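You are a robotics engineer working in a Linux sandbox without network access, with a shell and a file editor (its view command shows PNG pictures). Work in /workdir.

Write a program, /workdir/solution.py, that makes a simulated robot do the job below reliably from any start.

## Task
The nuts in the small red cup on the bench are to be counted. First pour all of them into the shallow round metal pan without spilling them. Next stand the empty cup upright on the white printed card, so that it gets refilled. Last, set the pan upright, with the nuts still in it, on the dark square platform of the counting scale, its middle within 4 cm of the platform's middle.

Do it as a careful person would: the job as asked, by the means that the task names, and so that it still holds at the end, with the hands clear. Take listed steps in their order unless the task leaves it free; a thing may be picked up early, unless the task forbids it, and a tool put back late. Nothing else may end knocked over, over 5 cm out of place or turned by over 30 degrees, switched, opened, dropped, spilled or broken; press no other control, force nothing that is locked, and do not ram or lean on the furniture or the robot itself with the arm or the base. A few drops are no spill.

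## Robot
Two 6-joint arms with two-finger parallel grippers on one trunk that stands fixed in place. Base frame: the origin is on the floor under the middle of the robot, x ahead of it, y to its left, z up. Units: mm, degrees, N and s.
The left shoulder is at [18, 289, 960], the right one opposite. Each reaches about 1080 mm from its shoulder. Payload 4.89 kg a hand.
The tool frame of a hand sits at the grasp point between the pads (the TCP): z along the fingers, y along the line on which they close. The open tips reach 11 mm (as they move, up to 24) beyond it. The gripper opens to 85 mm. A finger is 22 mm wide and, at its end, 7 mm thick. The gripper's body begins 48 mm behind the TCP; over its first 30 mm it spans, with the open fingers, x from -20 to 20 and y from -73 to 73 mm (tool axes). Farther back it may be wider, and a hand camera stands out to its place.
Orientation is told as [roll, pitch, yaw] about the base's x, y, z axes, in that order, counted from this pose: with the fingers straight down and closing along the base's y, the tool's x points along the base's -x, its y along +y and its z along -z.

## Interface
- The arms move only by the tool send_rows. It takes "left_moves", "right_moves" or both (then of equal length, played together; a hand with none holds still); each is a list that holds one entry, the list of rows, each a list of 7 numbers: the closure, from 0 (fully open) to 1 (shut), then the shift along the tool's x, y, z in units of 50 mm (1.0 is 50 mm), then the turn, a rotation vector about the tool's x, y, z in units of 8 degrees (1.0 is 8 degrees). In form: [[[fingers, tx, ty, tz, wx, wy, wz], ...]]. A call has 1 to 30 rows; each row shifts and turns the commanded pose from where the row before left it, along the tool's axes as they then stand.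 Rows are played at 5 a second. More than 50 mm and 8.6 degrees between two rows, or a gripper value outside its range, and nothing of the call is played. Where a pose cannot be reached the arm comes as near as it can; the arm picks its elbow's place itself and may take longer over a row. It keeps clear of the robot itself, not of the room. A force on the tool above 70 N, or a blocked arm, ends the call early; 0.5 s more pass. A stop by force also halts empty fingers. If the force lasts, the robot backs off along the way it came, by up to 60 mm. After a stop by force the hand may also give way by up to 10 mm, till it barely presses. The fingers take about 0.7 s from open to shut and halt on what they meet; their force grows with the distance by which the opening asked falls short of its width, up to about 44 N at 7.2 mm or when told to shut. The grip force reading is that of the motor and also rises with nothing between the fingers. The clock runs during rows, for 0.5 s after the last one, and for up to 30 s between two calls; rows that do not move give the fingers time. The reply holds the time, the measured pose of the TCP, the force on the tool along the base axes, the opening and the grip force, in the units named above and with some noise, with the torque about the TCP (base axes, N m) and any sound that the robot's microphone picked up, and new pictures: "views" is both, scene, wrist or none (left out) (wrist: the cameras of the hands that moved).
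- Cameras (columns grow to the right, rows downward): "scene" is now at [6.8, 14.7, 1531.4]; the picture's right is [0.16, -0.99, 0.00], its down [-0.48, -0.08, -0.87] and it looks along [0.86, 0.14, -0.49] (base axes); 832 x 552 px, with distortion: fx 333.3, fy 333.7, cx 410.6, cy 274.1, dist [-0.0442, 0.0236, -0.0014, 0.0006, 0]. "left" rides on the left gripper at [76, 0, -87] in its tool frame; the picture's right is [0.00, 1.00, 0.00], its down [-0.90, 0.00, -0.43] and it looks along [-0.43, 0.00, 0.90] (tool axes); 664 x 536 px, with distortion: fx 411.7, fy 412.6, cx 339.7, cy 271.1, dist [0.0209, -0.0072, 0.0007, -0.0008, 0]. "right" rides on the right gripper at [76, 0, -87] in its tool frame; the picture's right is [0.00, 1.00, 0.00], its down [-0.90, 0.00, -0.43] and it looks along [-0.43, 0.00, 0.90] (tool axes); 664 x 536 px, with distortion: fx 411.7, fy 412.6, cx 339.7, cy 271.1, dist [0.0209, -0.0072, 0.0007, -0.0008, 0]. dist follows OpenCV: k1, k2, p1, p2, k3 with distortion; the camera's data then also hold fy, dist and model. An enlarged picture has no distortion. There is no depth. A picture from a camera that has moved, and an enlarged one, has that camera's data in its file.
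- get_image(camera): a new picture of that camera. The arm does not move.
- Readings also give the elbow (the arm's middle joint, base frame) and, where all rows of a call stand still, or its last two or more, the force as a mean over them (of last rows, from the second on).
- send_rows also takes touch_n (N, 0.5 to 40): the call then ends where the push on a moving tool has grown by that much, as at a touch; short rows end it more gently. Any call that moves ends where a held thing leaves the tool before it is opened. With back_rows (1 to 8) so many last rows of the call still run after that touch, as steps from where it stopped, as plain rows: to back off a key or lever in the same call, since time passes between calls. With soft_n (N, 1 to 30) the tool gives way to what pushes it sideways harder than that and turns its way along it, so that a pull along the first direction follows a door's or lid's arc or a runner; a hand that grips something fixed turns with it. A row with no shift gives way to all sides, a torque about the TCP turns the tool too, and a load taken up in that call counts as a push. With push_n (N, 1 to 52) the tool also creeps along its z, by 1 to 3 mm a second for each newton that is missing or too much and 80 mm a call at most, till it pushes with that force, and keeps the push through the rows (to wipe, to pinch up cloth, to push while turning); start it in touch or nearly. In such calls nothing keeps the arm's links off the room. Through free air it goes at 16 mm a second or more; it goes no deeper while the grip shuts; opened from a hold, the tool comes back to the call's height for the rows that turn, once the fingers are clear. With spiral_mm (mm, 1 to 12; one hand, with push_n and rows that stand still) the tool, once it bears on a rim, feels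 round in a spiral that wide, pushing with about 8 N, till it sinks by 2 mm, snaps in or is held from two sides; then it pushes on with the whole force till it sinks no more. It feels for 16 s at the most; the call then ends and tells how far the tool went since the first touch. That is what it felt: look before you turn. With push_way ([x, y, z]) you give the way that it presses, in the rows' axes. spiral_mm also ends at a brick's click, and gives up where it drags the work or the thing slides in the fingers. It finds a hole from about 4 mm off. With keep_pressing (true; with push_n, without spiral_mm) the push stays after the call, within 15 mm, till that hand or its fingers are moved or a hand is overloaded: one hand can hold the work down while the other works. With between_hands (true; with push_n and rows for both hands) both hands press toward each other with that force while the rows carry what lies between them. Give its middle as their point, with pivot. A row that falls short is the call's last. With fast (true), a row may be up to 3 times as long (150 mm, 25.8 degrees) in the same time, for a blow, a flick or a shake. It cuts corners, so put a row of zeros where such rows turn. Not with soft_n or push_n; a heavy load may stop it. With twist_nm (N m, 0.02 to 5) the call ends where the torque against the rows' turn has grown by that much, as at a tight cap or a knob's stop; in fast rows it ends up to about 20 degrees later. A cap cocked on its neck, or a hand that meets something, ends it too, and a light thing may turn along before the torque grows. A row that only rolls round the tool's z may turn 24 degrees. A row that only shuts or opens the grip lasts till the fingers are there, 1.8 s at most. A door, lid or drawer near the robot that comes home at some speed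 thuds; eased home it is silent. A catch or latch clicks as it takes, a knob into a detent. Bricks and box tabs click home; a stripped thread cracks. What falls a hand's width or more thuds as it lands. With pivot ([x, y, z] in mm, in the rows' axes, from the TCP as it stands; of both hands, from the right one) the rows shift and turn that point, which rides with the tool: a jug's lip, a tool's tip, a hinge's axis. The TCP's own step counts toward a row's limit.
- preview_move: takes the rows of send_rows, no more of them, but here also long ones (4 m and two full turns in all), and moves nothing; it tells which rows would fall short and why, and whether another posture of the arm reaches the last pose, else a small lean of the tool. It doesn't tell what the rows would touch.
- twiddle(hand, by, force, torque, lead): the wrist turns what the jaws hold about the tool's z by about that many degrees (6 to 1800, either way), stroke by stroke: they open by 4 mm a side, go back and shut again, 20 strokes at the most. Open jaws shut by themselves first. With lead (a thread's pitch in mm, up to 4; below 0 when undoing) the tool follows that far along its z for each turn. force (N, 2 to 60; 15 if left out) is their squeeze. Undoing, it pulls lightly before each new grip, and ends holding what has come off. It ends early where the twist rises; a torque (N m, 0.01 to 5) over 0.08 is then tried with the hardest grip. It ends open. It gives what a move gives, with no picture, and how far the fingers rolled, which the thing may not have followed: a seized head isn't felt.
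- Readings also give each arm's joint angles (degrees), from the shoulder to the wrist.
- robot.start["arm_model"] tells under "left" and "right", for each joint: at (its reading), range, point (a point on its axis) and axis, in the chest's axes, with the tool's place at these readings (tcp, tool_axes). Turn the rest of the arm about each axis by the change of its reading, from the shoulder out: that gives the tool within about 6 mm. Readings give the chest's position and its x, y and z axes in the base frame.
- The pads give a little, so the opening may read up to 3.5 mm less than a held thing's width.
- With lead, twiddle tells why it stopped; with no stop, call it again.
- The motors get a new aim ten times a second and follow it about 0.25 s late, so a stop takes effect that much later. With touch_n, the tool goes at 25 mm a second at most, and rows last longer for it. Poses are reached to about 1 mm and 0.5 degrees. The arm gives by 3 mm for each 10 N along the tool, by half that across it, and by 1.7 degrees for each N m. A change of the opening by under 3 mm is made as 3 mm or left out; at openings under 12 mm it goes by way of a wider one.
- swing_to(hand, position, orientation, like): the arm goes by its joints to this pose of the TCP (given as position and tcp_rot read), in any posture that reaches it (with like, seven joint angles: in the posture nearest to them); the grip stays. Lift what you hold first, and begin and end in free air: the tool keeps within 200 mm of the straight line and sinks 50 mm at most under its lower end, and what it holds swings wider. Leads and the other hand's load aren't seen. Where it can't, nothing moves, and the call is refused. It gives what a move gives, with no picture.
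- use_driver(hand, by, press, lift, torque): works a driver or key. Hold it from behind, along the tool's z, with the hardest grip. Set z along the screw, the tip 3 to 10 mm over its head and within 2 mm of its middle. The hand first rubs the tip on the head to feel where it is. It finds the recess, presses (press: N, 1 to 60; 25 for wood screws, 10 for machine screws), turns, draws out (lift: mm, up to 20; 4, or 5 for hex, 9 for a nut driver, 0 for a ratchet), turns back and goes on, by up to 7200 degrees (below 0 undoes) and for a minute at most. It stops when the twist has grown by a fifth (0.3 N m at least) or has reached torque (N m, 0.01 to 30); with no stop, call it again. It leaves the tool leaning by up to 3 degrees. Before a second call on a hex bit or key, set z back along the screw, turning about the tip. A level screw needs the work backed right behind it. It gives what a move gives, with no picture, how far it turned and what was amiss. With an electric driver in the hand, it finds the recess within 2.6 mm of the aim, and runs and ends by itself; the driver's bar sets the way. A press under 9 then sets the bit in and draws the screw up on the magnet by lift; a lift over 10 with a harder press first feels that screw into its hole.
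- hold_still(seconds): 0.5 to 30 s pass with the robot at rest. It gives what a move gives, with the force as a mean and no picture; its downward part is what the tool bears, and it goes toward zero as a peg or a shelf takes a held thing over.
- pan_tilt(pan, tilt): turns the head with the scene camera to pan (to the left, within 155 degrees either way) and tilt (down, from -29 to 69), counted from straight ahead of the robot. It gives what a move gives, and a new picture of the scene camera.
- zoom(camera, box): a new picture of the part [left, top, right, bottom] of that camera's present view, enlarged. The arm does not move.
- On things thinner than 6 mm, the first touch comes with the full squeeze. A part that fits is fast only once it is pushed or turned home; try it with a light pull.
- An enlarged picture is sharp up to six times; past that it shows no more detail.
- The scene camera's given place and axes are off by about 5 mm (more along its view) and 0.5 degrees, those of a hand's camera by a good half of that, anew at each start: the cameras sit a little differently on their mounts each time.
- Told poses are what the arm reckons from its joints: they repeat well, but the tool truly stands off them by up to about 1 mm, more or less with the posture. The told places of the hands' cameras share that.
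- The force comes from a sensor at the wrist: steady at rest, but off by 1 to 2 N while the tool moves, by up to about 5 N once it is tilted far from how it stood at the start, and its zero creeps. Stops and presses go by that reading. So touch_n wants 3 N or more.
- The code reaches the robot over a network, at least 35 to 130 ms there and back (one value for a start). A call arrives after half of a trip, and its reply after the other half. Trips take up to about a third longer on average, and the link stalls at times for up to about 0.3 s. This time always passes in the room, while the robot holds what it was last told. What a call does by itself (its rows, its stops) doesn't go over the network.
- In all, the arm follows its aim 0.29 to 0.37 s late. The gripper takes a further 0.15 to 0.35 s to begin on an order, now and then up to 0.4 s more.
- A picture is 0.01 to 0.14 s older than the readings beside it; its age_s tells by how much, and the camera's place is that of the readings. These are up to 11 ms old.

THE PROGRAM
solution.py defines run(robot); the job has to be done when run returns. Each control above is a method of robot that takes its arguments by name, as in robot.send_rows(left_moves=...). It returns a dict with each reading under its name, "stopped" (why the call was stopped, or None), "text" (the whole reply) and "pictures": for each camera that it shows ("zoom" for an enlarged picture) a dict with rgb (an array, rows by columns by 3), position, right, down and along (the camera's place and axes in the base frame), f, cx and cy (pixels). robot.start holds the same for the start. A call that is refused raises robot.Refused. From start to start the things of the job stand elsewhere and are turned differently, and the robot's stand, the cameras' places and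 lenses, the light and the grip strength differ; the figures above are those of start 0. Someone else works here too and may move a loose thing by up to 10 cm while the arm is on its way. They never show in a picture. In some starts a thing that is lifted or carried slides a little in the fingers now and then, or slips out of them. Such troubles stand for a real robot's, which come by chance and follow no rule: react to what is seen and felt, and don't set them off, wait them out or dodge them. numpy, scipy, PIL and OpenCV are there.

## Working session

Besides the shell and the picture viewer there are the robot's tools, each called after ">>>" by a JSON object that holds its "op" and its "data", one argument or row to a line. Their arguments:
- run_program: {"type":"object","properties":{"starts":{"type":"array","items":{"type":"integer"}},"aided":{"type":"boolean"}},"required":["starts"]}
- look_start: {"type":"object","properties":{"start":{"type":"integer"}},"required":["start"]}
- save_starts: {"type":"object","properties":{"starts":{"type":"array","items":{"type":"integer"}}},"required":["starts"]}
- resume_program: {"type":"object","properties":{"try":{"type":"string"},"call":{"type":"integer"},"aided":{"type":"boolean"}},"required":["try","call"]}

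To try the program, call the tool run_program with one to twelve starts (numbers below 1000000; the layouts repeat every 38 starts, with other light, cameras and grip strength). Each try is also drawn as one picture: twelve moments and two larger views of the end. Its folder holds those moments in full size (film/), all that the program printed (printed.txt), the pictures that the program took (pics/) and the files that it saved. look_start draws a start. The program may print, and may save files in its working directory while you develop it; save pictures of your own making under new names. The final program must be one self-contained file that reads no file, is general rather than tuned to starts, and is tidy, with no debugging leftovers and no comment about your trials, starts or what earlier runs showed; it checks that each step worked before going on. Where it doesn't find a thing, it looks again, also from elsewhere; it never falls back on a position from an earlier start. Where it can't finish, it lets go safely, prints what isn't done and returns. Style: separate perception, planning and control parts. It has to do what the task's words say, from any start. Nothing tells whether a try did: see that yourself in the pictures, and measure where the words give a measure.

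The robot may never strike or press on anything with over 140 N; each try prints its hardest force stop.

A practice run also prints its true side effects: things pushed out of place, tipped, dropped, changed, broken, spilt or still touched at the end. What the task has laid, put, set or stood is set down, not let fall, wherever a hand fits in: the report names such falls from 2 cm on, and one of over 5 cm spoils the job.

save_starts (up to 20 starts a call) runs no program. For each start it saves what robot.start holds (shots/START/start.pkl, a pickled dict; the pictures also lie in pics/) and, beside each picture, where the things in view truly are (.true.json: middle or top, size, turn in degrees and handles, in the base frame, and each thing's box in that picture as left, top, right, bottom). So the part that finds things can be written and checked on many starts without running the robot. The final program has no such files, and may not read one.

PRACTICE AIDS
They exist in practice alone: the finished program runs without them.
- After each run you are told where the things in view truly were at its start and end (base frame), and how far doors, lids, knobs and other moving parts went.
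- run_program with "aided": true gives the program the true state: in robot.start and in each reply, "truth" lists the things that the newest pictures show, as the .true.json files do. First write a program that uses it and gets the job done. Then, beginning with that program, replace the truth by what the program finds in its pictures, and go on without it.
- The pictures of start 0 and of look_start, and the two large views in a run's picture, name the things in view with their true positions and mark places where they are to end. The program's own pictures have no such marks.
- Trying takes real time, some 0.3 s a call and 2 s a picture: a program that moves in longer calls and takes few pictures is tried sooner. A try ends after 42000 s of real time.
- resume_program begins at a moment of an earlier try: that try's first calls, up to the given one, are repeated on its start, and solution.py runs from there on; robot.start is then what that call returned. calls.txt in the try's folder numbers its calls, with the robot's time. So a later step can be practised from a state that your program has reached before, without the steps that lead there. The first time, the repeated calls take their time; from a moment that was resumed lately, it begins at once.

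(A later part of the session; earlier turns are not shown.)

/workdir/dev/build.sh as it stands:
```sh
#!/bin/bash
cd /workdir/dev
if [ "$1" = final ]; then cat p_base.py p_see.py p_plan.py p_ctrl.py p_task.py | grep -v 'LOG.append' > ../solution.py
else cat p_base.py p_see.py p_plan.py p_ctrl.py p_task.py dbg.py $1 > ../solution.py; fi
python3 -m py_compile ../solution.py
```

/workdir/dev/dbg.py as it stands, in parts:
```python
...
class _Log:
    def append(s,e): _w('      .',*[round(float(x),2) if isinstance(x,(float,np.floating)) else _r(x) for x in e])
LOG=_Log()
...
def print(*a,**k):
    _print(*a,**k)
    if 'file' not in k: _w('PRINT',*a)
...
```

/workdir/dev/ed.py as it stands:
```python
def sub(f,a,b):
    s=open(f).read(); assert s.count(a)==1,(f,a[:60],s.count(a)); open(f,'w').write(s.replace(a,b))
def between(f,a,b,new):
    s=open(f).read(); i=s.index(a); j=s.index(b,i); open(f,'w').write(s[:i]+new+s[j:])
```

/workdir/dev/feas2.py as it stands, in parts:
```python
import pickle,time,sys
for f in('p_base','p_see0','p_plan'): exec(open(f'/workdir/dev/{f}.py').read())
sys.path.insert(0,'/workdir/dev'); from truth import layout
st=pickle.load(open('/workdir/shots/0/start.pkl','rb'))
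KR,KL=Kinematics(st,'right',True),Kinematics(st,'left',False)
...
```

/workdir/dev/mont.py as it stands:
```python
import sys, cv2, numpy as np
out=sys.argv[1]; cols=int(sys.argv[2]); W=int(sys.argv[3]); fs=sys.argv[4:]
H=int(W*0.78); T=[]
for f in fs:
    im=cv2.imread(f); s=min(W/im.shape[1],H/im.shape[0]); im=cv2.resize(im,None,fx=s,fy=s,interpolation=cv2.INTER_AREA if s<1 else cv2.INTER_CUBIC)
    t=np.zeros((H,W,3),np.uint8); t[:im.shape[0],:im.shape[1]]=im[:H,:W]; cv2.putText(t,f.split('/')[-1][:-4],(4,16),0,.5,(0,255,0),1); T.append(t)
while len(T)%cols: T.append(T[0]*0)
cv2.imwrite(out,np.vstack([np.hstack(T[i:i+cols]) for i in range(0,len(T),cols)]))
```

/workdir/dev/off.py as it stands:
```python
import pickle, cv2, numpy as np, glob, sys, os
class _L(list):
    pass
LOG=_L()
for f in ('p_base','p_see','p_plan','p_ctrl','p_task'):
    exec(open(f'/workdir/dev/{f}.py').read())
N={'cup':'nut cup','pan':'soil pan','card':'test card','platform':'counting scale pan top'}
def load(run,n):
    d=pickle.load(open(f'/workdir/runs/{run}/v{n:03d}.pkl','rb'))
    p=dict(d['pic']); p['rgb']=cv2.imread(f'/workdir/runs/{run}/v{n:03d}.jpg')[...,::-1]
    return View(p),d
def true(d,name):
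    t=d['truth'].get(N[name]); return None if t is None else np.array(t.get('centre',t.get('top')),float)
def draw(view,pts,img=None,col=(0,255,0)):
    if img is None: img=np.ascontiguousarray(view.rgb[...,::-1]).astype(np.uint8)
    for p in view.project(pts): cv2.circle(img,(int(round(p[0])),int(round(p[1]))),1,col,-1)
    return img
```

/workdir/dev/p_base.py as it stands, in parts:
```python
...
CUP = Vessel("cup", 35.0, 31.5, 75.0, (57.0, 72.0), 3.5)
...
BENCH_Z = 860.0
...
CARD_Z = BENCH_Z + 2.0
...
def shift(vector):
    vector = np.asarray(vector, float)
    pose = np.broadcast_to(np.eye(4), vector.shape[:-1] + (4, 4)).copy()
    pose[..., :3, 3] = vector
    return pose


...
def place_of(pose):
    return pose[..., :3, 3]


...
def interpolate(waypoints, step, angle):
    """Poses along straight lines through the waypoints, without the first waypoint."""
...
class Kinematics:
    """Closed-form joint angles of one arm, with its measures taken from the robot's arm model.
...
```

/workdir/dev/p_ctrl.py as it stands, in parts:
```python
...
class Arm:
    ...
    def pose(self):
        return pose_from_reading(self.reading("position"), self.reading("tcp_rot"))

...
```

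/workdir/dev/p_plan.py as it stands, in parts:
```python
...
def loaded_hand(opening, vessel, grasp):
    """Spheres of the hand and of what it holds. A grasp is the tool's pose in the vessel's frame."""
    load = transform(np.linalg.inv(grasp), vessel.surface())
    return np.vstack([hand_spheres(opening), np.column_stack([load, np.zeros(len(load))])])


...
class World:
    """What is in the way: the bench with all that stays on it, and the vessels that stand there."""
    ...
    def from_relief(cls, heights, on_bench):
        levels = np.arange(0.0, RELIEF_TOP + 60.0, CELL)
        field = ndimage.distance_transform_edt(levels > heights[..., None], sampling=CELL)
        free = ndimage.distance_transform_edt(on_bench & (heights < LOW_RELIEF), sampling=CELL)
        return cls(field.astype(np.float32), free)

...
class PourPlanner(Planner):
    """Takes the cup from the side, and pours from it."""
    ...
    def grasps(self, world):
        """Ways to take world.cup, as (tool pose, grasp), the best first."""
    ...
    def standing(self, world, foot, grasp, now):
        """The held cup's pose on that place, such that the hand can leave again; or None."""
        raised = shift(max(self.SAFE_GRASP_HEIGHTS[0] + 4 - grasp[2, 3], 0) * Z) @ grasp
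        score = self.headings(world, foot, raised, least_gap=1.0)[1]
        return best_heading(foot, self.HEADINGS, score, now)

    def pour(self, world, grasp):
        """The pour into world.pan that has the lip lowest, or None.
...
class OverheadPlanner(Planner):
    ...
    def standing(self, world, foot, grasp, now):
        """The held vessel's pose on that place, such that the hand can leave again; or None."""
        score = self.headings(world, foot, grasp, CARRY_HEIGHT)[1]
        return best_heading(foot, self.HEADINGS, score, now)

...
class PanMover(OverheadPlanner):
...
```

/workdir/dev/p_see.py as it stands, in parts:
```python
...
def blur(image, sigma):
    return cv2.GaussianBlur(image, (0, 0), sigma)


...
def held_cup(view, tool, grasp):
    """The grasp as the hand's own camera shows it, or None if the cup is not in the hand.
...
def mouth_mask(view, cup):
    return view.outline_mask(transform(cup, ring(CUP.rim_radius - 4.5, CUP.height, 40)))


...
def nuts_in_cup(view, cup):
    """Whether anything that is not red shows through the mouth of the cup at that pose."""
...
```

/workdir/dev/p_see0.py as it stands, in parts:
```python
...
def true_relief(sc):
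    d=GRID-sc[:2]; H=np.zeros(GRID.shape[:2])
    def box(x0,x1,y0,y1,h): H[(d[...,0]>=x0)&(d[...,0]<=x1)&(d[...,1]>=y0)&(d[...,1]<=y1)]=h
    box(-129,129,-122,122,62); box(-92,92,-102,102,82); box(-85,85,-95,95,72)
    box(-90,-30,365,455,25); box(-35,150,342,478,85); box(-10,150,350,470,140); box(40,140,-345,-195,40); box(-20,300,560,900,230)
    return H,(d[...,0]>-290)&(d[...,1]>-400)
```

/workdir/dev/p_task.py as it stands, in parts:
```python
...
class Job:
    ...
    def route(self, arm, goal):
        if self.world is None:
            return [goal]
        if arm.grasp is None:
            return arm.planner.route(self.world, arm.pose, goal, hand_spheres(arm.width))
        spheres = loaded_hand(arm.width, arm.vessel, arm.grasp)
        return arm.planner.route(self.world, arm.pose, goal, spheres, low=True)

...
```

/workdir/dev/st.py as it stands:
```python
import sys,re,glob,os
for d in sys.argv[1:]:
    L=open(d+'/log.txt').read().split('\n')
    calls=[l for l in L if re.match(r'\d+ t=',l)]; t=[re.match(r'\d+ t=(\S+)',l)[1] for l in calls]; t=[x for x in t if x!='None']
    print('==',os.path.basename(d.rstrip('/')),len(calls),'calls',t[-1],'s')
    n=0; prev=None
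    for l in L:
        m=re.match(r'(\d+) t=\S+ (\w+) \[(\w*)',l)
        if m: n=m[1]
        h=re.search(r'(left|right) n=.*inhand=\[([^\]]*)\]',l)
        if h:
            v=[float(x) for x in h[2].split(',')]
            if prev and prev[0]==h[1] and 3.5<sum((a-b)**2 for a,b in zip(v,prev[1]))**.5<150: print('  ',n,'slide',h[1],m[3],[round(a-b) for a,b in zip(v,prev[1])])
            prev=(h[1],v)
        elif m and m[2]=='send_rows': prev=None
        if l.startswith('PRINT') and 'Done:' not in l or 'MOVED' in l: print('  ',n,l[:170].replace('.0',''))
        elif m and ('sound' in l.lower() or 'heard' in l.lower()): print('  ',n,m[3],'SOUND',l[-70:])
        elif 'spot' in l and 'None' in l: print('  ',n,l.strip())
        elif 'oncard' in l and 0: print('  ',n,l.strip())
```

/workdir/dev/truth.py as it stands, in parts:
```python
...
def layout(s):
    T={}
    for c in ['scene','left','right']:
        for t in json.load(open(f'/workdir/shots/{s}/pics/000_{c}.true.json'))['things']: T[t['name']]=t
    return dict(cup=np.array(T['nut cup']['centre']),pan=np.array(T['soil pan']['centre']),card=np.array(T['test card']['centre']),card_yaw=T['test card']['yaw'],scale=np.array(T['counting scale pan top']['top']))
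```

>>> {"op": "run_program", "data": {
  "starts": [38,44,46,50,55,56,58,59,65,74],
  "aided": true
}}

```text
start 38: the program ran to its end; ended at 186 s after 112 calls; force stops 0; side effects: none; picture: runs/014_start38/film.png
truly, at the start (base frame, mm): nut cup middle [661.0, -30.0, 898.0], turned 127.0 degrees; soil pan middle [829.0, 220.0, 885.0], turned 96.0 degrees; test card middle [764.0, -324.0, 861.0], turned -156.0 degrees; counting scale pan top top [870.0, -30.0, 932.0], turned -90.0 degrees
truly, at the end (base frame, mm): nut cup middle [759.0, -325.0, 900.0], turned 113.0 degrees; soil pan middle [864.0, -31.0, 957.0], turned 94.0 degrees; test card middle [764.0, -324.0, 861.0], turned -156.0 degrees; counting scale pan top top [870.0, -30.0, 931.0], turned -90.0 degrees; counting scale switch middle [743.0, -125.0, 896.0], turned to -0.0 degrees (shut 0.0, open 24.0)
truly, parts that move: counting scale switch turns from 0 (shut) to 24 (open) degrees: -0 at the start, -0 to -0 on the way, -0 at the end; counting scale tare key slides from 0 (shut) to 3 (open) mm: -0 at the start, -0 to -0 on the way, -0 at the end; counting scale pan slides from -1 (shut) to 7 (open) mm: 0 at the start, 0 to 0.5 on the way, 0.5 at the end; label printer lid turns from 0 (shut) to 100 (open) degrees: -0 at the start, -0 to -0 on the way, -0 at the end; label printer print key slides from 0 (shut) to 3 (open) mm: -0 at the start, -0 to -0 on the way, -0 at the end; reflow oven start key slides from 0 (shut) to 3 (open) mm: -0 at the start, -0 to -0 on the way, -0 at the end
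Done: the nuts are in the pan, the cup is on the card, the pan is on the scale.

start 44: the program ran to its end; ended at 154 s after 94 calls; force stops 0; side effects: none; picture: runs/014_start44/film.png
truly, at the start (base frame, mm): nut cup middle [692.0, 141.0, 898.0], turned -4.0 degrees; soil pan middle [682.0, 275.0, 885.0], turned -89.0 degrees; test card middle [723.0, -233.0, 861.0], turned -177.0 degrees; counting scale pan top top [870.0, 20.0, 932.0], turned -90.0 degrees
truly, at the end (base frame, mm): nut cup middle [720.0, -233.0, 900.0], turned -4.0 degrees; soil pan middle [865.0, 26.0, 957.0], turned -90.0 degrees; test card middle [723.0, -233.0, 861.0], turned -177.0 degrees; counting scale pan top top [870.0, 20.0, 931.0], turned -90.0 degrees
truly, parts that move: counting scale pan slides from -1 (shut) to 7 (open) mm: 0 at the start, 0 to 0.5 on the way, 0.5 at the end; counting scale tare key slides from 0 (shut) to 3 (open) mm: -0 at the start, -0 to -0 on the way, -0 at the end; counting scale switch turns from 0 (shut) to 24 (open) degrees: -0 at the start, -0 to -0 on the way, -0 at the end; label printer print key slides from 0 (shut) to 3 (open) mm: -0 at the start, -0 to -0 on the way, -0 at the end; reflow oven start key slides from 0 (shut) to 3 (open) mm: -0 at the start, -0 to -0 on the way, -0 at the end; label printer lid turns from 0 (shut) to 100 (open) degrees: -0 at the start, -0 to -0 on the way, -0 at the end
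Done: the nuts are in the pan, the cup is on the card, the pan is on the scale.

start 46: the program ran to its end; ended at 182 s after 108 calls; force stops 0; side effects: none; picture: runs/014_start46/film.png
truly, at the start (base frame, mm): nut cup middle [717.0, 22.0, 898.0], turned 72.0 degrees; soil pan middle [792.0, 268.0, 885.0], turned 0.0 degrees; test card middle [747.0, -272.0, 861.0], turned 110.0 degrees; counting scale pan top top [920.0, 20.0, 932.0], turned -90.0 degrees
truly, at the end (base frame, mm): nut cup middle [744.0, -272.0, 900.0], turned 58.0 degrees; soil pan middle [922.0, 22.0, 957.0], turned -1.0 degrees; test card middle [747.0, -272.0, 861.0], turned 110.0 degrees; counting scale pan top top [920.0, 20.0, 931.0], turned -90.0 degrees
truly, parts that move: white printer switch turns from 0 (shut) to 24 (open) degrees: -0 at the start, -0 to -0 on the way, -0 at the end; counting scale tare key slides from 0 (shut) to 3 (open) mm: -0 at the start, -0 to -0 on the way, -0 at the end; counting scale switch turns from 0 (shut) to 24 (open) degrees: -0 at the start, -0 to -0 on the way, -0 at the end; counting scale pan slides from -1 (shut) to 7 (open) mm: 0 at the start, 0 to 0.5 on the way, 0.5 at the end; label printer print key slides from 0 (shut) to 3 (open) mm: -0 at the start, -0 to -0 on the way, -0 at the end; label printer lid turns from 0 (shut) to 100 (open) degrees: -0 at the start, -0 to -0 on the way, -0 at the end; reflow oven start key slides from 0 (shut) to 3 (open) mm: -0 at the start, -0 to -0 on the way, -0 at the end
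Done: the nuts are in the pan, the cup is on the card, the pan is on the scale.

start 50: the program ran to its end; ended at 197 s after 114 calls; force stops 0; side effects: none; picture: runs/014_start50/film.png
truly, at the start (base frame, mm): nut cup middle [768.0, 148.0, 898.0], turned 1.0 degrees; soil pan middle [663.0, 276.0, 885.0], turned 176.0 degrees; test card middle [699.0, -304.0, 861.0], turned -61.0 degrees; counting scale pan top top [870.0, -30.0, 932.0], turned -90.0 degrees
truly, at the end (base frame, mm): nut cup middle [698.0, -303.0, 900.0], turned -5.0 degrees; soil pan middle [867.0, -19.0, 957.0], turned 176.0 degrees; test card middle [699.0, -304.0, 861.0], turned -61.0 degrees; counting scale pan top top [870.0, -30.0, 931.0], turned -90.0 degrees; counting scale switch middle [743.0, -125.0, 896.0], turned to -0.0 degrees (shut 0.0, open 24.0)
truly, parts that move: counting scale switch turns from 0 (shut) to 24 (open) degrees: -0 at the start, -0 to -0 on the way, -0 at the end; label printer print key slides from 0 (shut) to 3 (open) mm: -0 at the start, -0 to -0 on the way, -0 at the end; label printer lid turns from 0 (shut) to 100 (open) degrees: -0 at the start, -0 to -0 on the way, -0 at the end; counting scale pan slides from -1 (shut) to 7 (open) mm: 0 at the start, 0 to 0.5 on the way, 0.5 at the end; counting scale tare key slides from 0 (shut) to 3 (open) mm: -0 at the start, -0 to -0 on the way, -0 at the end; reflow oven start key slides from 0 (shut) to 3 (open) mm: -0 at the start, -0 to -0 on the way, -0 at the end
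Done: the nuts are in the pan, the cup is on the card, the pan is on the scale.

start 55: the program ran to its end; ended at 199 s after 117 calls; force stops 0; side effects: none; picture: runs/014_start55/film.png
truly, at the start (base frame, mm): nut cup middle [741.0, -123.0, 898.0], turned -78.0 degrees; soil pan middle [719.0, 348.0, 885.0], turned -6.0 degrees; test card middle [757.0, -360.0, 861.0], turned -151.0 degrees; counting scale pan top top [920.0, -30.0, 932.0], turned -90.0 degrees
truly, at the end (base frame, mm): nut cup middle [761.0, -358.0, 900.0], turned -76.0 degrees; soil pan middle [918.0, -30.0, 957.0], turned -8.0 degrees; test card middle [757.0, -360.0, 861.0], turned -151.0 degrees; counting scale pan top top [920.0, -30.0, 931.0], turned -90.0 degrees
truly, parts that move: counting scale tare key slides from 0 (shut) to 3 (open) mm: -0 at the start, -0 to -0 on the way, -0 at the end; counting scale pan slides from -1 (shut) to 7 (open) mm: 0 at the start, 0 to 0.5 on the way, 0.5 at the end; counting scale switch turns from 0 (shut) to 24 (open) degrees: -0 at the start, -0 to -0 on the way, -0 at the end; reflow oven start key slides from 0 (shut) to 3 (open) mm: -0 at the start, -0 to -0 on the way, -0 at the end; reflow oven profile dial turns from 0 (shut) to 90 (open) degrees: 0 at the start, 0 to 0 on the way, 0 at the end; label printer print key slides from 0 (shut) to 3 (open) mm: -0 at the start, -0 to -0 on the way, -0 at the end; label printer lid turns from 0 (shut) to 100 (open) degrees: -0 at the start, -0 to -0 on the way, -0 at the end; reflow oven drawer slides from 0 (shut) to 190 (open) mm: 0 at the start, 0 to 0 on the way, 0 at the end
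Done: the nuts are in the pan, the cup is on the card, the pan is on the scale.

start 56: the program ran to its end; ended at 247 s after 154 calls; force stops 0; side effects: none; picture: runs/014_start56/film.png
truly, at the start (base frame, mm): nut cup middle [682.0, -95.0, 898.0], turned -65.0 degrees; soil pan middle [858.0, 196.0, 885.0], turned 7.0 degrees; test card middle [804.0, -334.0, 861.0], turned -38.0 degrees; counting scale pan top top [870.0, -30.0, 932.0], turned -90.0 degrees
truly, at the end (base frame, mm): nut cup middle [805.0, -332.0, 900.0], turned -72.0 degrees; soil pan middle [865.0, -33.0, 957.0], turned 9.0 degrees; test card middle [804.0, -334.0, 861.0], turned -38.0 degrees; counting scale pan top top [870.0, -30.0, 931.0], turned -90.0 degrees; counting scale switch middle [743.0, -125.0, 896.0], turned to -0.0 degrees (shut 0.0, open 24.0)
truly, parts that move: counting scale switch turns from 0 (shut) to 24 (open) degrees: -0 at the start, -0 to -0 on the way, -0 at the end; counting scale tare key slides from 0 (shut) to 3 (open) mm: -0 at the start, -0 to -0 on the way, -0 at the end; counting scale pan slides from -1 (shut) to 7 (open) mm: 0 at the start, 0 to 0.5 on the way, 0.5 at the end; label printer lid turns from 0 (shut) to 100 (open) degrees: -0 at the start, -0 to -0 on the way, -0 at the end; label printer print key slides from 0 (shut) to 3 (open) mm: -0 at the start, -0 to -0 on the way, -0 at the end; reflow oven start key slides from 0 (shut) to 3 (open) mm: -0 at the start, -0 to -0 on the way, -0 at the end
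Trying to pour the nuts into the pan: there are still nuts in the cup.
Done: the nuts are in the pan, the cup is on the card, the pan is on the scale.

start 58: the program ran to its end; ended at 190 s after 110 calls; force stops 0; side effects: none; picture: runs/014_start58/film.png
truly, at the start (base frame, mm): nut cup middle [649.0, 29.0, 898.0], turned 108.0 degrees; soil pan middle [666.0, 376.0, 885.0], turned 180.0 degrees; test card middle [667.0, -185.0, 861.0], turned -118.0 degrees; counting scale pan top top [870.0, -30.0, 932.0], turned -90.0 degrees; counting scale switch middle [743.0, -125.0, 896.0], turned to -0.0 degrees (shut 0.0, open 24.0); counting scale tare key middle [744.0, -80.0, 900.0], slid to -0.0 (shut 0.0, open 3.0)
truly, at the end (base frame, mm): nut cup middle [669.0, -182.0, 900.0], turned 102.0 degrees; soil pan middle [865.0, -36.0, 957.0], turned -175.0 degrees; test card middle [667.0, -185.0, 861.0], turned -118.0 degrees; counting scale pan top top [870.0, -30.0, 931.0], turned -90.0 degrees; counting scale switch middle [743.0, -125.0, 896.0], turned to -0.0 degrees (shut 0.0, open 24.0)
truly, parts that move: counting scale switch turns from 0 (shut) to 24 (open) degrees: -0 at the start, -0 to -0 on the way, -0 at the end; counting scale tare key slides from 0 (shut) to 3 (open) mm: -0 at the start, -0 to -0 on the way, -0 at the end; counting scale pan slides from -1 (shut) to 7 (open) mm: 0 at the start, 0 to 0.5 on the way, 0.5 at the end; reflow oven start key slides from 0 (shut) to 3 (open) mm: -0 at the start, -0 to -0 on the way, -0 at the end; label printer print key slides from 0 (shut) to 3 (open) mm: -0 at the start, -0 to -0 on the way, -0 at the end; label printer lid turns from 0 (shut) to 100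 (open) degrees: -0 at the start, -0 to -0 on the way, -0 at the end; reflow oven drawer slides from 0 (shut) to 190 (open) mm: 0 at the start, 0 to 0 on the way, 0 at the end
Done: the nuts are in the pan, the cup is on the card, the pan is on the scale.

start 59: the program ran to its end; ended at 171 s after 104 calls; force stops 0; side effects: none; picture: runs/014_start59/film.png
truly, at the start (base frame, mm): nut cup middle [706.0, 107.0, 898.0], turned -158.0 degrees; soil pan middle [722.0, 246.0, 885.0], turned -85.0 degrees; test card middle [750.0, -314.0, 861.0], turned 101.0 degrees; counting scale pan top top [920.0, -30.0, 932.0], turned -90.0 degrees
truly, at the end (base frame, mm): nut cup middle [758.0, -311.0, 900.0], turned 171.0 degrees; soil pan middle [922.0, -22.0, 957.0], turned -83.0 degrees; test card middle [750.0, -314.0, 861.0], turned 101.0 degrees; counting scale pan top top [920.0, -30.0, 931.0], turned -90.0 degrees
truly, parts that move: counting scale pan slides from -1 (shut) to 7 (open) mm: 0 at the start, 0 to 0.5 on the way, 0.5 at the end; counting scale tare key slides from 0 (shut) to 3 (open) mm: -0 at the start, -0 to -0 on the way, -0 at the end; counting scale switch turns from 0 (shut) to 24 (open) degrees: -0 at the start, -0 to -0 on the way, -0 at the end; label printer print key slides from 0 (shut) to 3 (open) mm: -0 at the start, -0 to -0 on the way, -0 at the end; reflow oven start key slides from 0 (shut) to 3 (open) mm: -0 at the start, -0 to -0 on the way, -0 at the end; label printer lid turns from 0 (shut) to 100 (open) degrees: -0 at the start, -0 to -0 on the way, -0 at the end
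Done: the nuts are in the pan, the cup is on the card, the pan is on the scale.

start 65: the program ran to its end; ended at 157 s after 90 calls; force stops 0; side effects: none; picture: runs/014_start65/film.png
truly, at the start (base frame, mm): nut cup middle [604.0, 84.0, 898.0], turned -6.0 degrees; soil pan middle [781.0, 129.0, 885.0], turned 178.0 degrees; test card middle [675.0, -403.0, 861.0], turned 57.0 degrees; counting scale pan top top [820.0, -80.0, 932.0], turned -90.0 degrees; counting scale switch middle [693.0, -175.0, 896.0], turned to -0.0 degrees (shut 0.0, open 24.0); counting scale tare key middle [694.0, -130.0, 900.0], slid to -0.0 (shut 0.0, open 3.0)
truly, at the end (base frame, mm): nut cup middle [673.0, -401.0, 900.0], turned -55.0 degrees; soil pan middle [812.0, -73.0, 957.0], turned 176.0 degrees; test card middle [675.0, -403.0, 861.0], turned 57.0 degrees; counting scale pan top top [820.0, -80.0, 931.0], turned -90.0 degrees; counting scale switch middle [693.0, -175.0, 896.0], turned to -0.0 degrees (shut 0.0, open 24.0); counting scale tare key middle [694.0, -130.0, 900.0], slid to -0.0 (shut 0.0, open 3.0); pasted circuit board middle [640.0, 490.0, 868.0], turned -85.0 degrees; parts tray middle [910.0, -350.0, 880.0], turned -88.0 degrees
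truly, parts that move: counting scale switch turns from 0 (shut) to 24 (open) degrees: -0 at the start, -0 to -0 on the way, -0 at the end; counting scale tare key slides from 0 (shut) to 3 (open) mm: -0 at the start, -0 to -0 on the way, -0 at the end; counting scale pan slides from -1 (shut) to 7 (open) mm: 0 at the start, 0 to 0.5 on the way, 0.5 at the end; label printer print key slides from 0 (shut) to 3 (open) mm: -0 at the start, -0 to -0 on the way, -0 at the end; label printer lid turns from 0 (shut) to 100 (open) degrees: -0 at the start, -0 to -0 on the way, -0 at the end; reflow oven start key slides from 0 (shut) to 3 (open) mm: -0 at the start, -0 to -0 on the way, -0 at the end
Done: the nuts are in the pan, the cup is on the card, the pan is on the scale.

start 74: the program ran to its end; ended at 274 s after 161 calls; force stops 0; side effects: none; picture: runs/014_start74/film.png
truly, at the start (base frame, mm): nut cup middle [644.0, -48.0, 898.0], turned -113.0 degrees; soil pan middle [879.0, 250.0, 885.0], turned 9.0 degrees; test card middle [782.0, -263.0, 861.0], turned -133.0 degrees; counting scale pan top top [870.0, 20.0, 932.0], turned -90.0 degrees
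truly, at the end (base frame, mm): nut cup middle [781.0, -262.0, 900.0], turned -112.0 degrees; soil pan middle [865.0, 23.0, 957.0], turned 2.0 degrees; test card middle [782.0, -263.0, 861.0], turned -133.0 degrees; counting scale pan top top [870.0, 20.0, 931.0], turned -90.0 degrees
truly, parts that move: counting scale tare key slides from 0 (shut) to 3 (open) mm: -0 at the start, -0 to -0 on the way, -0 at the end; counting scale switch turns from 0 (shut) to 24 (open) degrees: -0 at the start, -0 to -0 on the way, -0 at the end; counting scale pan slides from -1 (shut) to 7 (open) mm: 0 at the start, 0 to 0.5 on the way, 0.5 at the end; label printer lid turns from 0 (shut) to 100 (open) degrees: -0 at the start, -0 to -0 on the way, -0 at the end; label printer print key slides from 0 (shut) to 3 (open) mm: -0 at the start, -0 to -0 on the way, -0 at the end; reflow oven start key slides from 0 (shut) to 3 (open) mm: -0 at the start, -0 to -0 on the way, -0 at the end; reflow oven profile dial turns from 0 (shut) to 90 (open) degrees: 0 at the start, 0 to 0 on the way, 0 at the end
Trying to pour the nuts into the pan: the left hand was stopped in row 6 (left hand): the held thing left the tool; the commanded pose is now the measured one.
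Freeing the left hand: the pan has slipped out of the fingers.
Trying to pour the nuts into the pan: there are still nuts in the cup.
Done: the nuts are in the pan, the cup is on the card, the pan is on the scale.
```

```bash
cd /workdir; python3 dev/st.py runs/014_* | cut -c1-140; for s in 56 74; do echo == $s; grep -B7 -E '\. nuts' runs/014_start$s/log.txt | grep -E 'nuts [0-9]|get_image|floor|inhand ' | sed 's/t=None get_image//' | cut -c1-110 | head -30; done
```

```text
== 014_start38 112 calls 185.8 s
   81 slide right set_down [4, 0, -4]
== 014_start44 94 calls 153.7 s
== 014_start46 108 calls 181.6 s
== 014_start50 114 calls 196.7 s
   71 slide right tip_cup [1, 3, -2]
== 014_start55 117 calls 198.9 s
   15 !! MOVED soil pan [719, 348, 885] -> [743, 297, 885] tilt 0
   17 spot pan None
   17 !! MOVED soil pan [743, 295, 885] -> [759, 262, 885] tilt 0
== 014_start56 154 calls 247.4 s
   69 slide right tip_cup [5, 1, -1]
   70 PRINT Trying to pour the nuts into the pan: there are still nuts in the cup.
   72 slide right travel [3, 0, -6]
== 014_start58 110 calls 189.6 s
   71 slide right tip_cup [3, 2, -5]
   74 slide right travel [5, 0, -4]
   76 spot card None
   98 slide left travel [-2, 0, 3]
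== 014_start59 104 calls 170.5 s
   23 slide right lift [-10, 0, 4]
   68 spot card None
== 014_start65 90 calls 157.4 s
== 014_start74 161 calls 274.4 s
   26 slide left travel [-28, -26, 43]
   26 PRINT Trying to pour the nuts into the pan: the left hand was stopped in row 6 (left hand): the held thing left the tool; the commande
   26 PRINT Freeing the left hand: the pan has slipped out of the fingers.
   68 slide right tip_cup [3, 0, -2]
   76 slide right tip_cup [5, -1, -2]
   77 PRINT Trying to pour the nuts into the pan: there are still nuts in the cup.
   79 slide right travel [3, 0, -2]
== 56
      . floor 0.0 0.23
   inhand [-3.4, 1.6, 40.8] tilt 120.3 err [-1.7, -0.5, 3.2] true tilt 121
68  [see_in_hand < tip_cup < pour_nuts] right
      . floor 1.0 0.26
   inhand [-4.4, 2.0, 38.7] tilt 138.1 err [-1.9, 1.3, 3.2] true tilt 139
      . nuts 0
70  [see_in_hand < pour_nuts] right
      . floor 0.0 0.65
   inhand [-5.7, 1.1, 34.0] tilt 8.6 err [0.0, -3.2, 0.7] true tilt 9
      . nuts 5370
      . floor 2.0 0.2
   inhand [-6.3, 2.1, 42.2] tilt 119.7 err [-0.7, -1.4, 4.8] true tilt 120
114  [see_in_hand < tip_cup < pour_nuts] right
      . floor -1.0 0.17
   inhand [-6.1, 1.7, 42.5] tilt 139.8 err [-1.3, -0.5, 4.0] true tilt 140
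      . nuts 0
116  [see_in_hand < pour_nuts] right
      . floor 0.0 0.65
   inhand [-7.0, 1.1, 41.3] tilt 1.3 err [0.8, -2.1, -1.4] true tilt 0
      . nuts 0
== 74
      . floor -1.0 0.19
   inhand [-2.9, 1.1, 40.6] tilt 120.7 err [0.4, 2.4, -1.3] true tilt 121
69  [see_in_hand < tip_cup < pour_nuts] right
      . floor 0.0 0.27
   inhand [-3.7, 0.7, 37.8] tilt 139.7 err [2.7, 1.5, -2.0] true tilt 140
      . nuts 1179
71  [see_in_hand < tip_cup < pour_nuts] right
      . floor 1.0 0.2
   inhand [-3.6, 0.7, 37.8] tilt 139.7 err [2.6, 1.4, -1.6] true tilt 140
      . nuts 994
73  [see_in_hand < tip_cup < pour_nuts] right
      . floor 1.0 0.27
   inhand [-3.9, 0.6, 37.8] tilt 139.6 err [2.0, 1.5, -1.9] true tilt 140
      . nuts 953
      . floor 0.0 0.2
   inhand [-3.5, 1.0, 37.7] tilt 139.6 err [1.8, 2.5, -1.4] true tilt 140
77  [see_in_hand < pour_nuts] right
      . floor 0.0 0.72
   inhand [-4.1, 0.1, 33.8] tilt 4.4 err [1.2, 2.7, 0.7] true tilt 4
      . nuts 4217
      . floor 0.0 0.19
   inhand [-5.8, 1.0, 42.0] tilt 120.3 err [1.7, 1.5, -1.3] true tilt 120
121  [see_in_hand < tip_cup < pour_nuts] right
      . floor 1.0 0.18
   inhand [-5.7, 0.8, 41.9] tilt 140.3 err [2.5, 0.9, -1.1] true tilt 141
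      . nuts 0
123  [see_in_hand < pour_nuts] right
      . floor 0.0 0.65
   inhand [-6.2, -0.2, 41.1] tilt 0.2 err [0.6, 2.6, -1.3] true tilt 1
      . nuts 0
```

```bash
cd /workdir; python3 dev/mont.py dev/m.png 3 500 runs/014_start56/v068.jpg runs/014_start56/v070.jpg runs/014_start56/v116.jpg runs/014_start74/v069.jpg runs/014_start74/v077.jpg runs/014_start74/v121.jpg; awk '/^(64) t=/{p=1} /^71 t=/{p=0} p' runs/014_start56/log.txt | grep send_rows | cut -c1-170;  awk '/^(64) t=/{p=1} /^78 t=/{p=0} p' runs/014_start74/log.txt | grep send_rows | cut -c1-170
```

```text
64 t=97.0 send_rows [tip_cup < pour_nuts] right n=7 p=[716.3, 142.9, 978.1] w=65.7 F=[1.6, 0.9, -2.0]  inhand=[1.0, -0.0, 7.0] tilt=121
67 t=101.9 send_rows [tip_cup < pour_nuts] right n=14 p=[705.5, 156.3, 1011.0] w=65.3 F=[1.9, 0.4, -2.4]  inhand=[3.0, -1.0, 6.0] tilt=139
69 t=108.7 send_rows [tip_cup < pour_nuts] right n=29 p=[731.6, 124.2, 984.4] w=65.3 F=[0.4, -1.0, -1.8]  inhand=[8.0, 0.0, 5.0] tilt=9
65 t=103.7 send_rows [tip_cup < pour_nuts] right n=7 p=[741.4, 190.6, 988.1] w=65.5 F=[1.5, -0.7, -1.0]  inhand=[-4.0, 1.0, 3.0] tilt=121
68 t=108.8 send_rows [tip_cup < pour_nuts] right n=14 p=[730.3, 203.9, 1015.4] w=65.5 F=[0.8, -0.1, -1.1]  inhand=[-1.0, 1.0, 1.0] tilt=140
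70 t=111.7 send_rows [tip_cup < pour_nuts] right n=8 p=[730.3, 203.8, 1015.8] w=65.5 F=[1.0, -0.3, -1.0]  inhand=[-1.0, 1.0, 1.0] tilt=140
72 t=114.5 send_rows [tip_cup < pour_nuts] right n=8 p=[730.4, 203.8, 1015.7] w=65.5 F=[1.3, -0.1, -1.4]  inhand=[-1.0, 1.0, 2.0] tilt=140
74 t=117.4 send_rows [tip_cup < pour_nuts] right n=8 p=[730.7, 203.7, 1015.8] w=65.5 F=[0.6, -0.6, -1.3]  inhand=[-2.0, 1.0, 1.0] tilt=140
76 t=124.4 send_rows [tip_cup < pour_nuts] right n=29 p=[756.5, 172.3, 994.7] w=65.1 F=[0.1, -3.2, 0.9]  inhand=[3.0, 0.0, -1.0] tilt=4
```

View /workdir/dev/m.png

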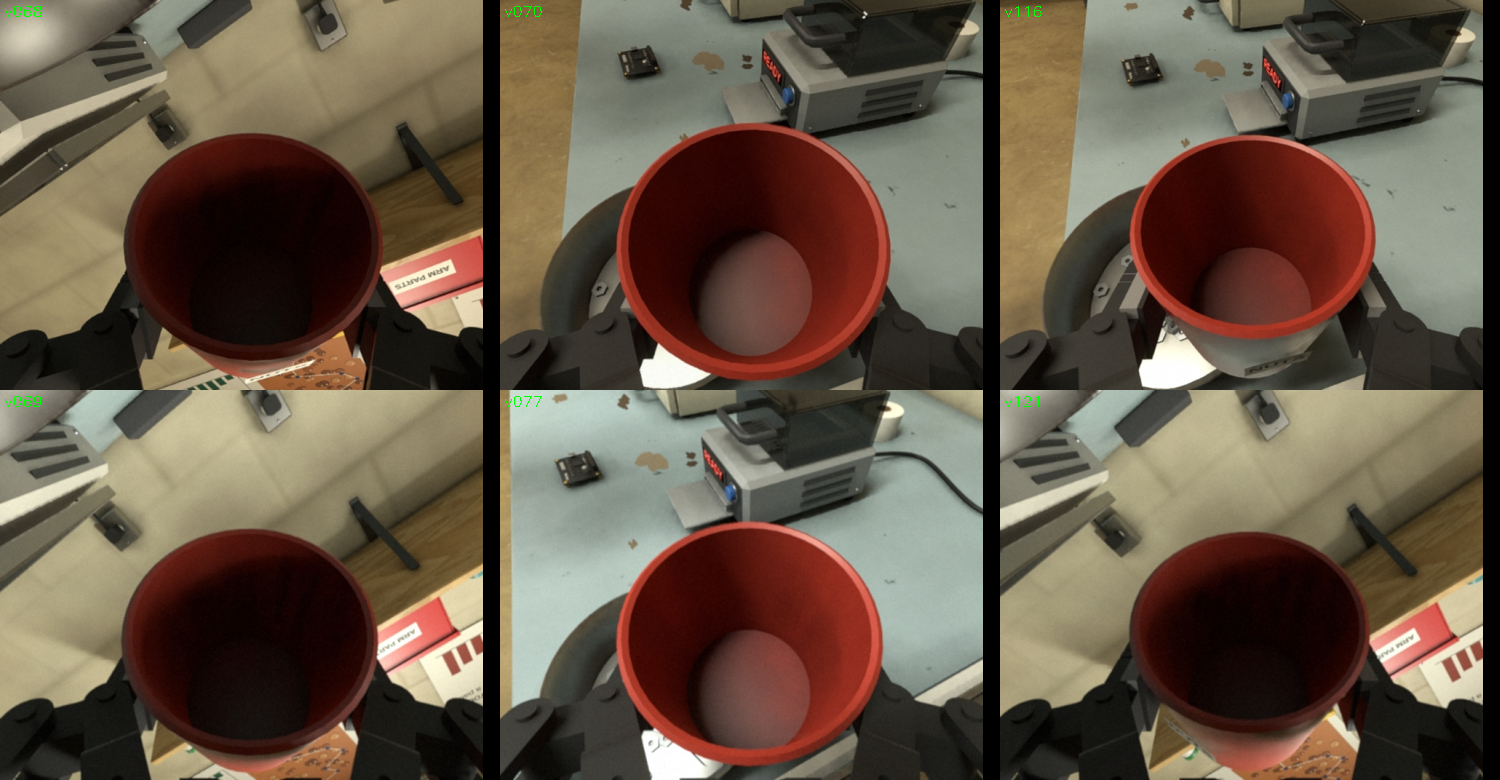

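```bash
cd /workdir/dev; cat > tc.py <<'E'
exec(open('/workdir/dev/off.py').read())
def measure(view,cup):
    rgb=blur(view.rgb,1.5)
    green=np.uint8(np.clip(60*np.log(rgb[...,1]/12+1),0,255))
    speck=np.abs(green.astype(int)-cv2.medianBlur(green,41))
    m=mouth_mask(view,cup)&(rgb[...,1]>0.5*rgb[...,0])
    return [int(cv2.morphologyEx(np.uint8(m&(speck>t)),cv2.MORPH_OPEN,np.ones((3,3),np.uint8)).sum()) for t in(12,18,25)]
R={}
for run in sorted(glob.glob('/workdir/runs/01[1-4]_*')):
    run=os.path.basename(run); emptied=False
    for p in sorted(glob.glob(f'/workdir/runs/{run}/v*.pkl')):
        d=pickle.load(open(p,'rb'))
        if d['cam']!='right' or not d['where'].startswith('see_in_hand') or d['grasp']['right'] is None: continue
        tilt=d['truth']['nut cup']['tilt']; emptied|=tilt>130
        if not emptied and 10<tilt<95: continue
        v,d=load(run,int(p[-7:-4])); g=held_cup(v,d['tool']['right'],d['grasp']['right'])
        if g is None: g=d['grasp']['right']
        k=('empty' if emptied else 'full',int(round(tilt/10)*10) if tilt>30 else 0)
        R.setdefault(k,[]).append(measure(v,d['tool']['right']@np.linalg.inv(g))+[run+p[-8:-4]])
for k in sorted(R):
    a=np.array([r[:3] for r in R[k]]); print(k,len(a),'min',a.min(0),'med',np.median(a,0),'max',a.max(0),R[k][a[:,1].argmax() if k[0]=='empty' else a[:,1].argmin()][3])
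E
time python3 tc.py
```

```text
('empty', 0) 128 min [0 0 0] med [0. 0. 0.] max [344 233 137] 011_start22v057
('empty', 40) 2 min [0 0 0] med [0. 0. 0.] max [0 0 0] 014_start56v096
('empty', 70) 2 min [0 0 0] med [0. 0. 0.] max [0 0 0] 014_start56v099
('empty', 90) 2 min [0 0 0] med [0. 0. 0.] max [0 0 0] 014_start56v102
('empty', 100) 2 min [0 0 0] med [0. 0. 0.] max [0 0 0] 014_start56v106
('empty', 110) 2 min [0 0 0] med [0. 0. 0.] max [0 0 0] 014_start56v109
('empty', 120) 2 min [0 0 0] med [0. 0. 0.] max [0 0 0] 014_start56v112
('empty', 140) 39 min [0 0 0] med [0. 0. 0.] max [0 0 0] 011_start16v050
('full', 0) 128 min [3331 1377  274] med [4723.5 2733.  1491.5] max [7636 5285 3535] 011_start17v142
('full', 100) 34 min [3469 1932 1159] med [6074.  3763.5 2235. ] max [7773 5488 3642] 011_start16v042
('full', 110) 34 min [0 0 0] med [0. 0. 0.] max [5308 3286 1839] 011_start18v061
('full', 120) 34 min [0 0 0] med [0. 0. 0.] max [261 252 227] 011_start18v064
real	1m26.357s
user	1m21.050s
sys	0m4.788s
```

```bash
cd /workdir/dev; cat > e5.py <<'E'
from ed import *
between('p_see.py',"def nuts_in_cup","def nuts_in_pan",'''def nuts_in_cup(view, cup):
    """Whether small grey things show through the mouth of the cup at that pose.

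    The bare floor can gleam grey too, but it does so evenly.
    """
    rgb = blur(view.rgb, 1.5)
    green = np.uint8(60 * np.log(rgb[..., 1] / 12 + 1))
    specks = cv2.absdiff(green, cv2.medianBlur(green, 41)) > 18
    specks &= mouth_mask(view, cup) & (rgb[..., 1] > 0.5 * rgb[..., 0])
    LOG.append(('nuts', int(ndimage.binary_opening(specks, np.ones((3, 3))).sum())))
    return ndimage.binary_opening(specks, np.ones((3, 3))).sum() > 100


''')
E
python3 e5.py; ./build.sh; cat > rt.py <<'E'
import pickle,time,sys
for f in('p_base','p_see0','p_plan'): exec(open(f'/workdir/dev/{f}.py').read())
sys.path.insert(0,'/workdir/dev'); from truth import layout
import matplotlib; matplotlib.use('Agg')
E
python3 -c "import matplotlib" 2>&1 | tail -1; cat > rt.py <<'E'
import pickle,time,sys
for f in('p_base','p_see0','p_plan'): exec(open(f'/workdir/dev/{f}.py').read())
sys.path.insert(0,'/workdir/dev'); from truth import layout
st=pickle.load(open('/workdir/shots/0/start.pkl','rb'))
KR,KL=Kinematics(st,'right',True),Kinematics(st,'left',False)
cp,pp=PourPlanner(KR),PanMover(KL)
tiles=[];T=[]
for s in [1,2,3,4,5,6,7,9,10,11,13,14,16,19,21,22,25,27,28,29,31,33,35,37]:
    L=layout(s); foot=lambda p,z=BENCH_Z:np.array([p[0],p[1],z])
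    H,on=true_relief(L['scale'])
    w=replace(World.from_relief(H,on),cup=foot(L['cup']),pan=foot(L['pan']))
    tool,g=cp.grasps(w)[0]; w2=replace(w,cup=None); po=cp.pour(w2,g)
    end=shift(34*Z)@cp.standing(w2,foot(L['card'],CARD_Z),g,po.poses[0]@np.linalg.inv(g))@g
    im=np.uint8(np.dstack([np.where(on,200-H*0.7,60)]*3)); im=cv2.resize(im,None,fx=1.5,fy=1.5,interpolation=0)
    px=lambda p:(int((p[1]+640)/5*1.5),int((p[0]-440)/5*1.5))
    cv2.circle(im,px(w.pan),22,(0,0,0),1)
    sp=loaded_hand(66,CUP,g); t=time.time()
    for a,b in((shift(34*Z)@tool,po.poses[0]),(po.poses[0],end)):
        way=interpolate([a,*cp.route(w2,a,b,sp,low=True)],10,5)@np.linalg.inv(g)
        for p in place_of(way): cv2.circle(im,px(p),2,(0,140,0) if p[2]<860+52 else (0,0,255),-1)
    T.append(time.time()-t)
    im=np.ascontiguousarray(im[:150,40:330][::-1,::-1]); cv2.putText(im,str(s),(3,14),0,0.5,(255,0,0),1); tiles.append(im)
cv2.imwrite('m.png',np.vstack([np.hstack(tiles[i:i+4]) for i in range(0,24,4)])); print(np.mean(T))
E
python3 rt.py
```

```text
ModuleNotFoundError: No module named 'matplotlib'
0.2169558306535085
```

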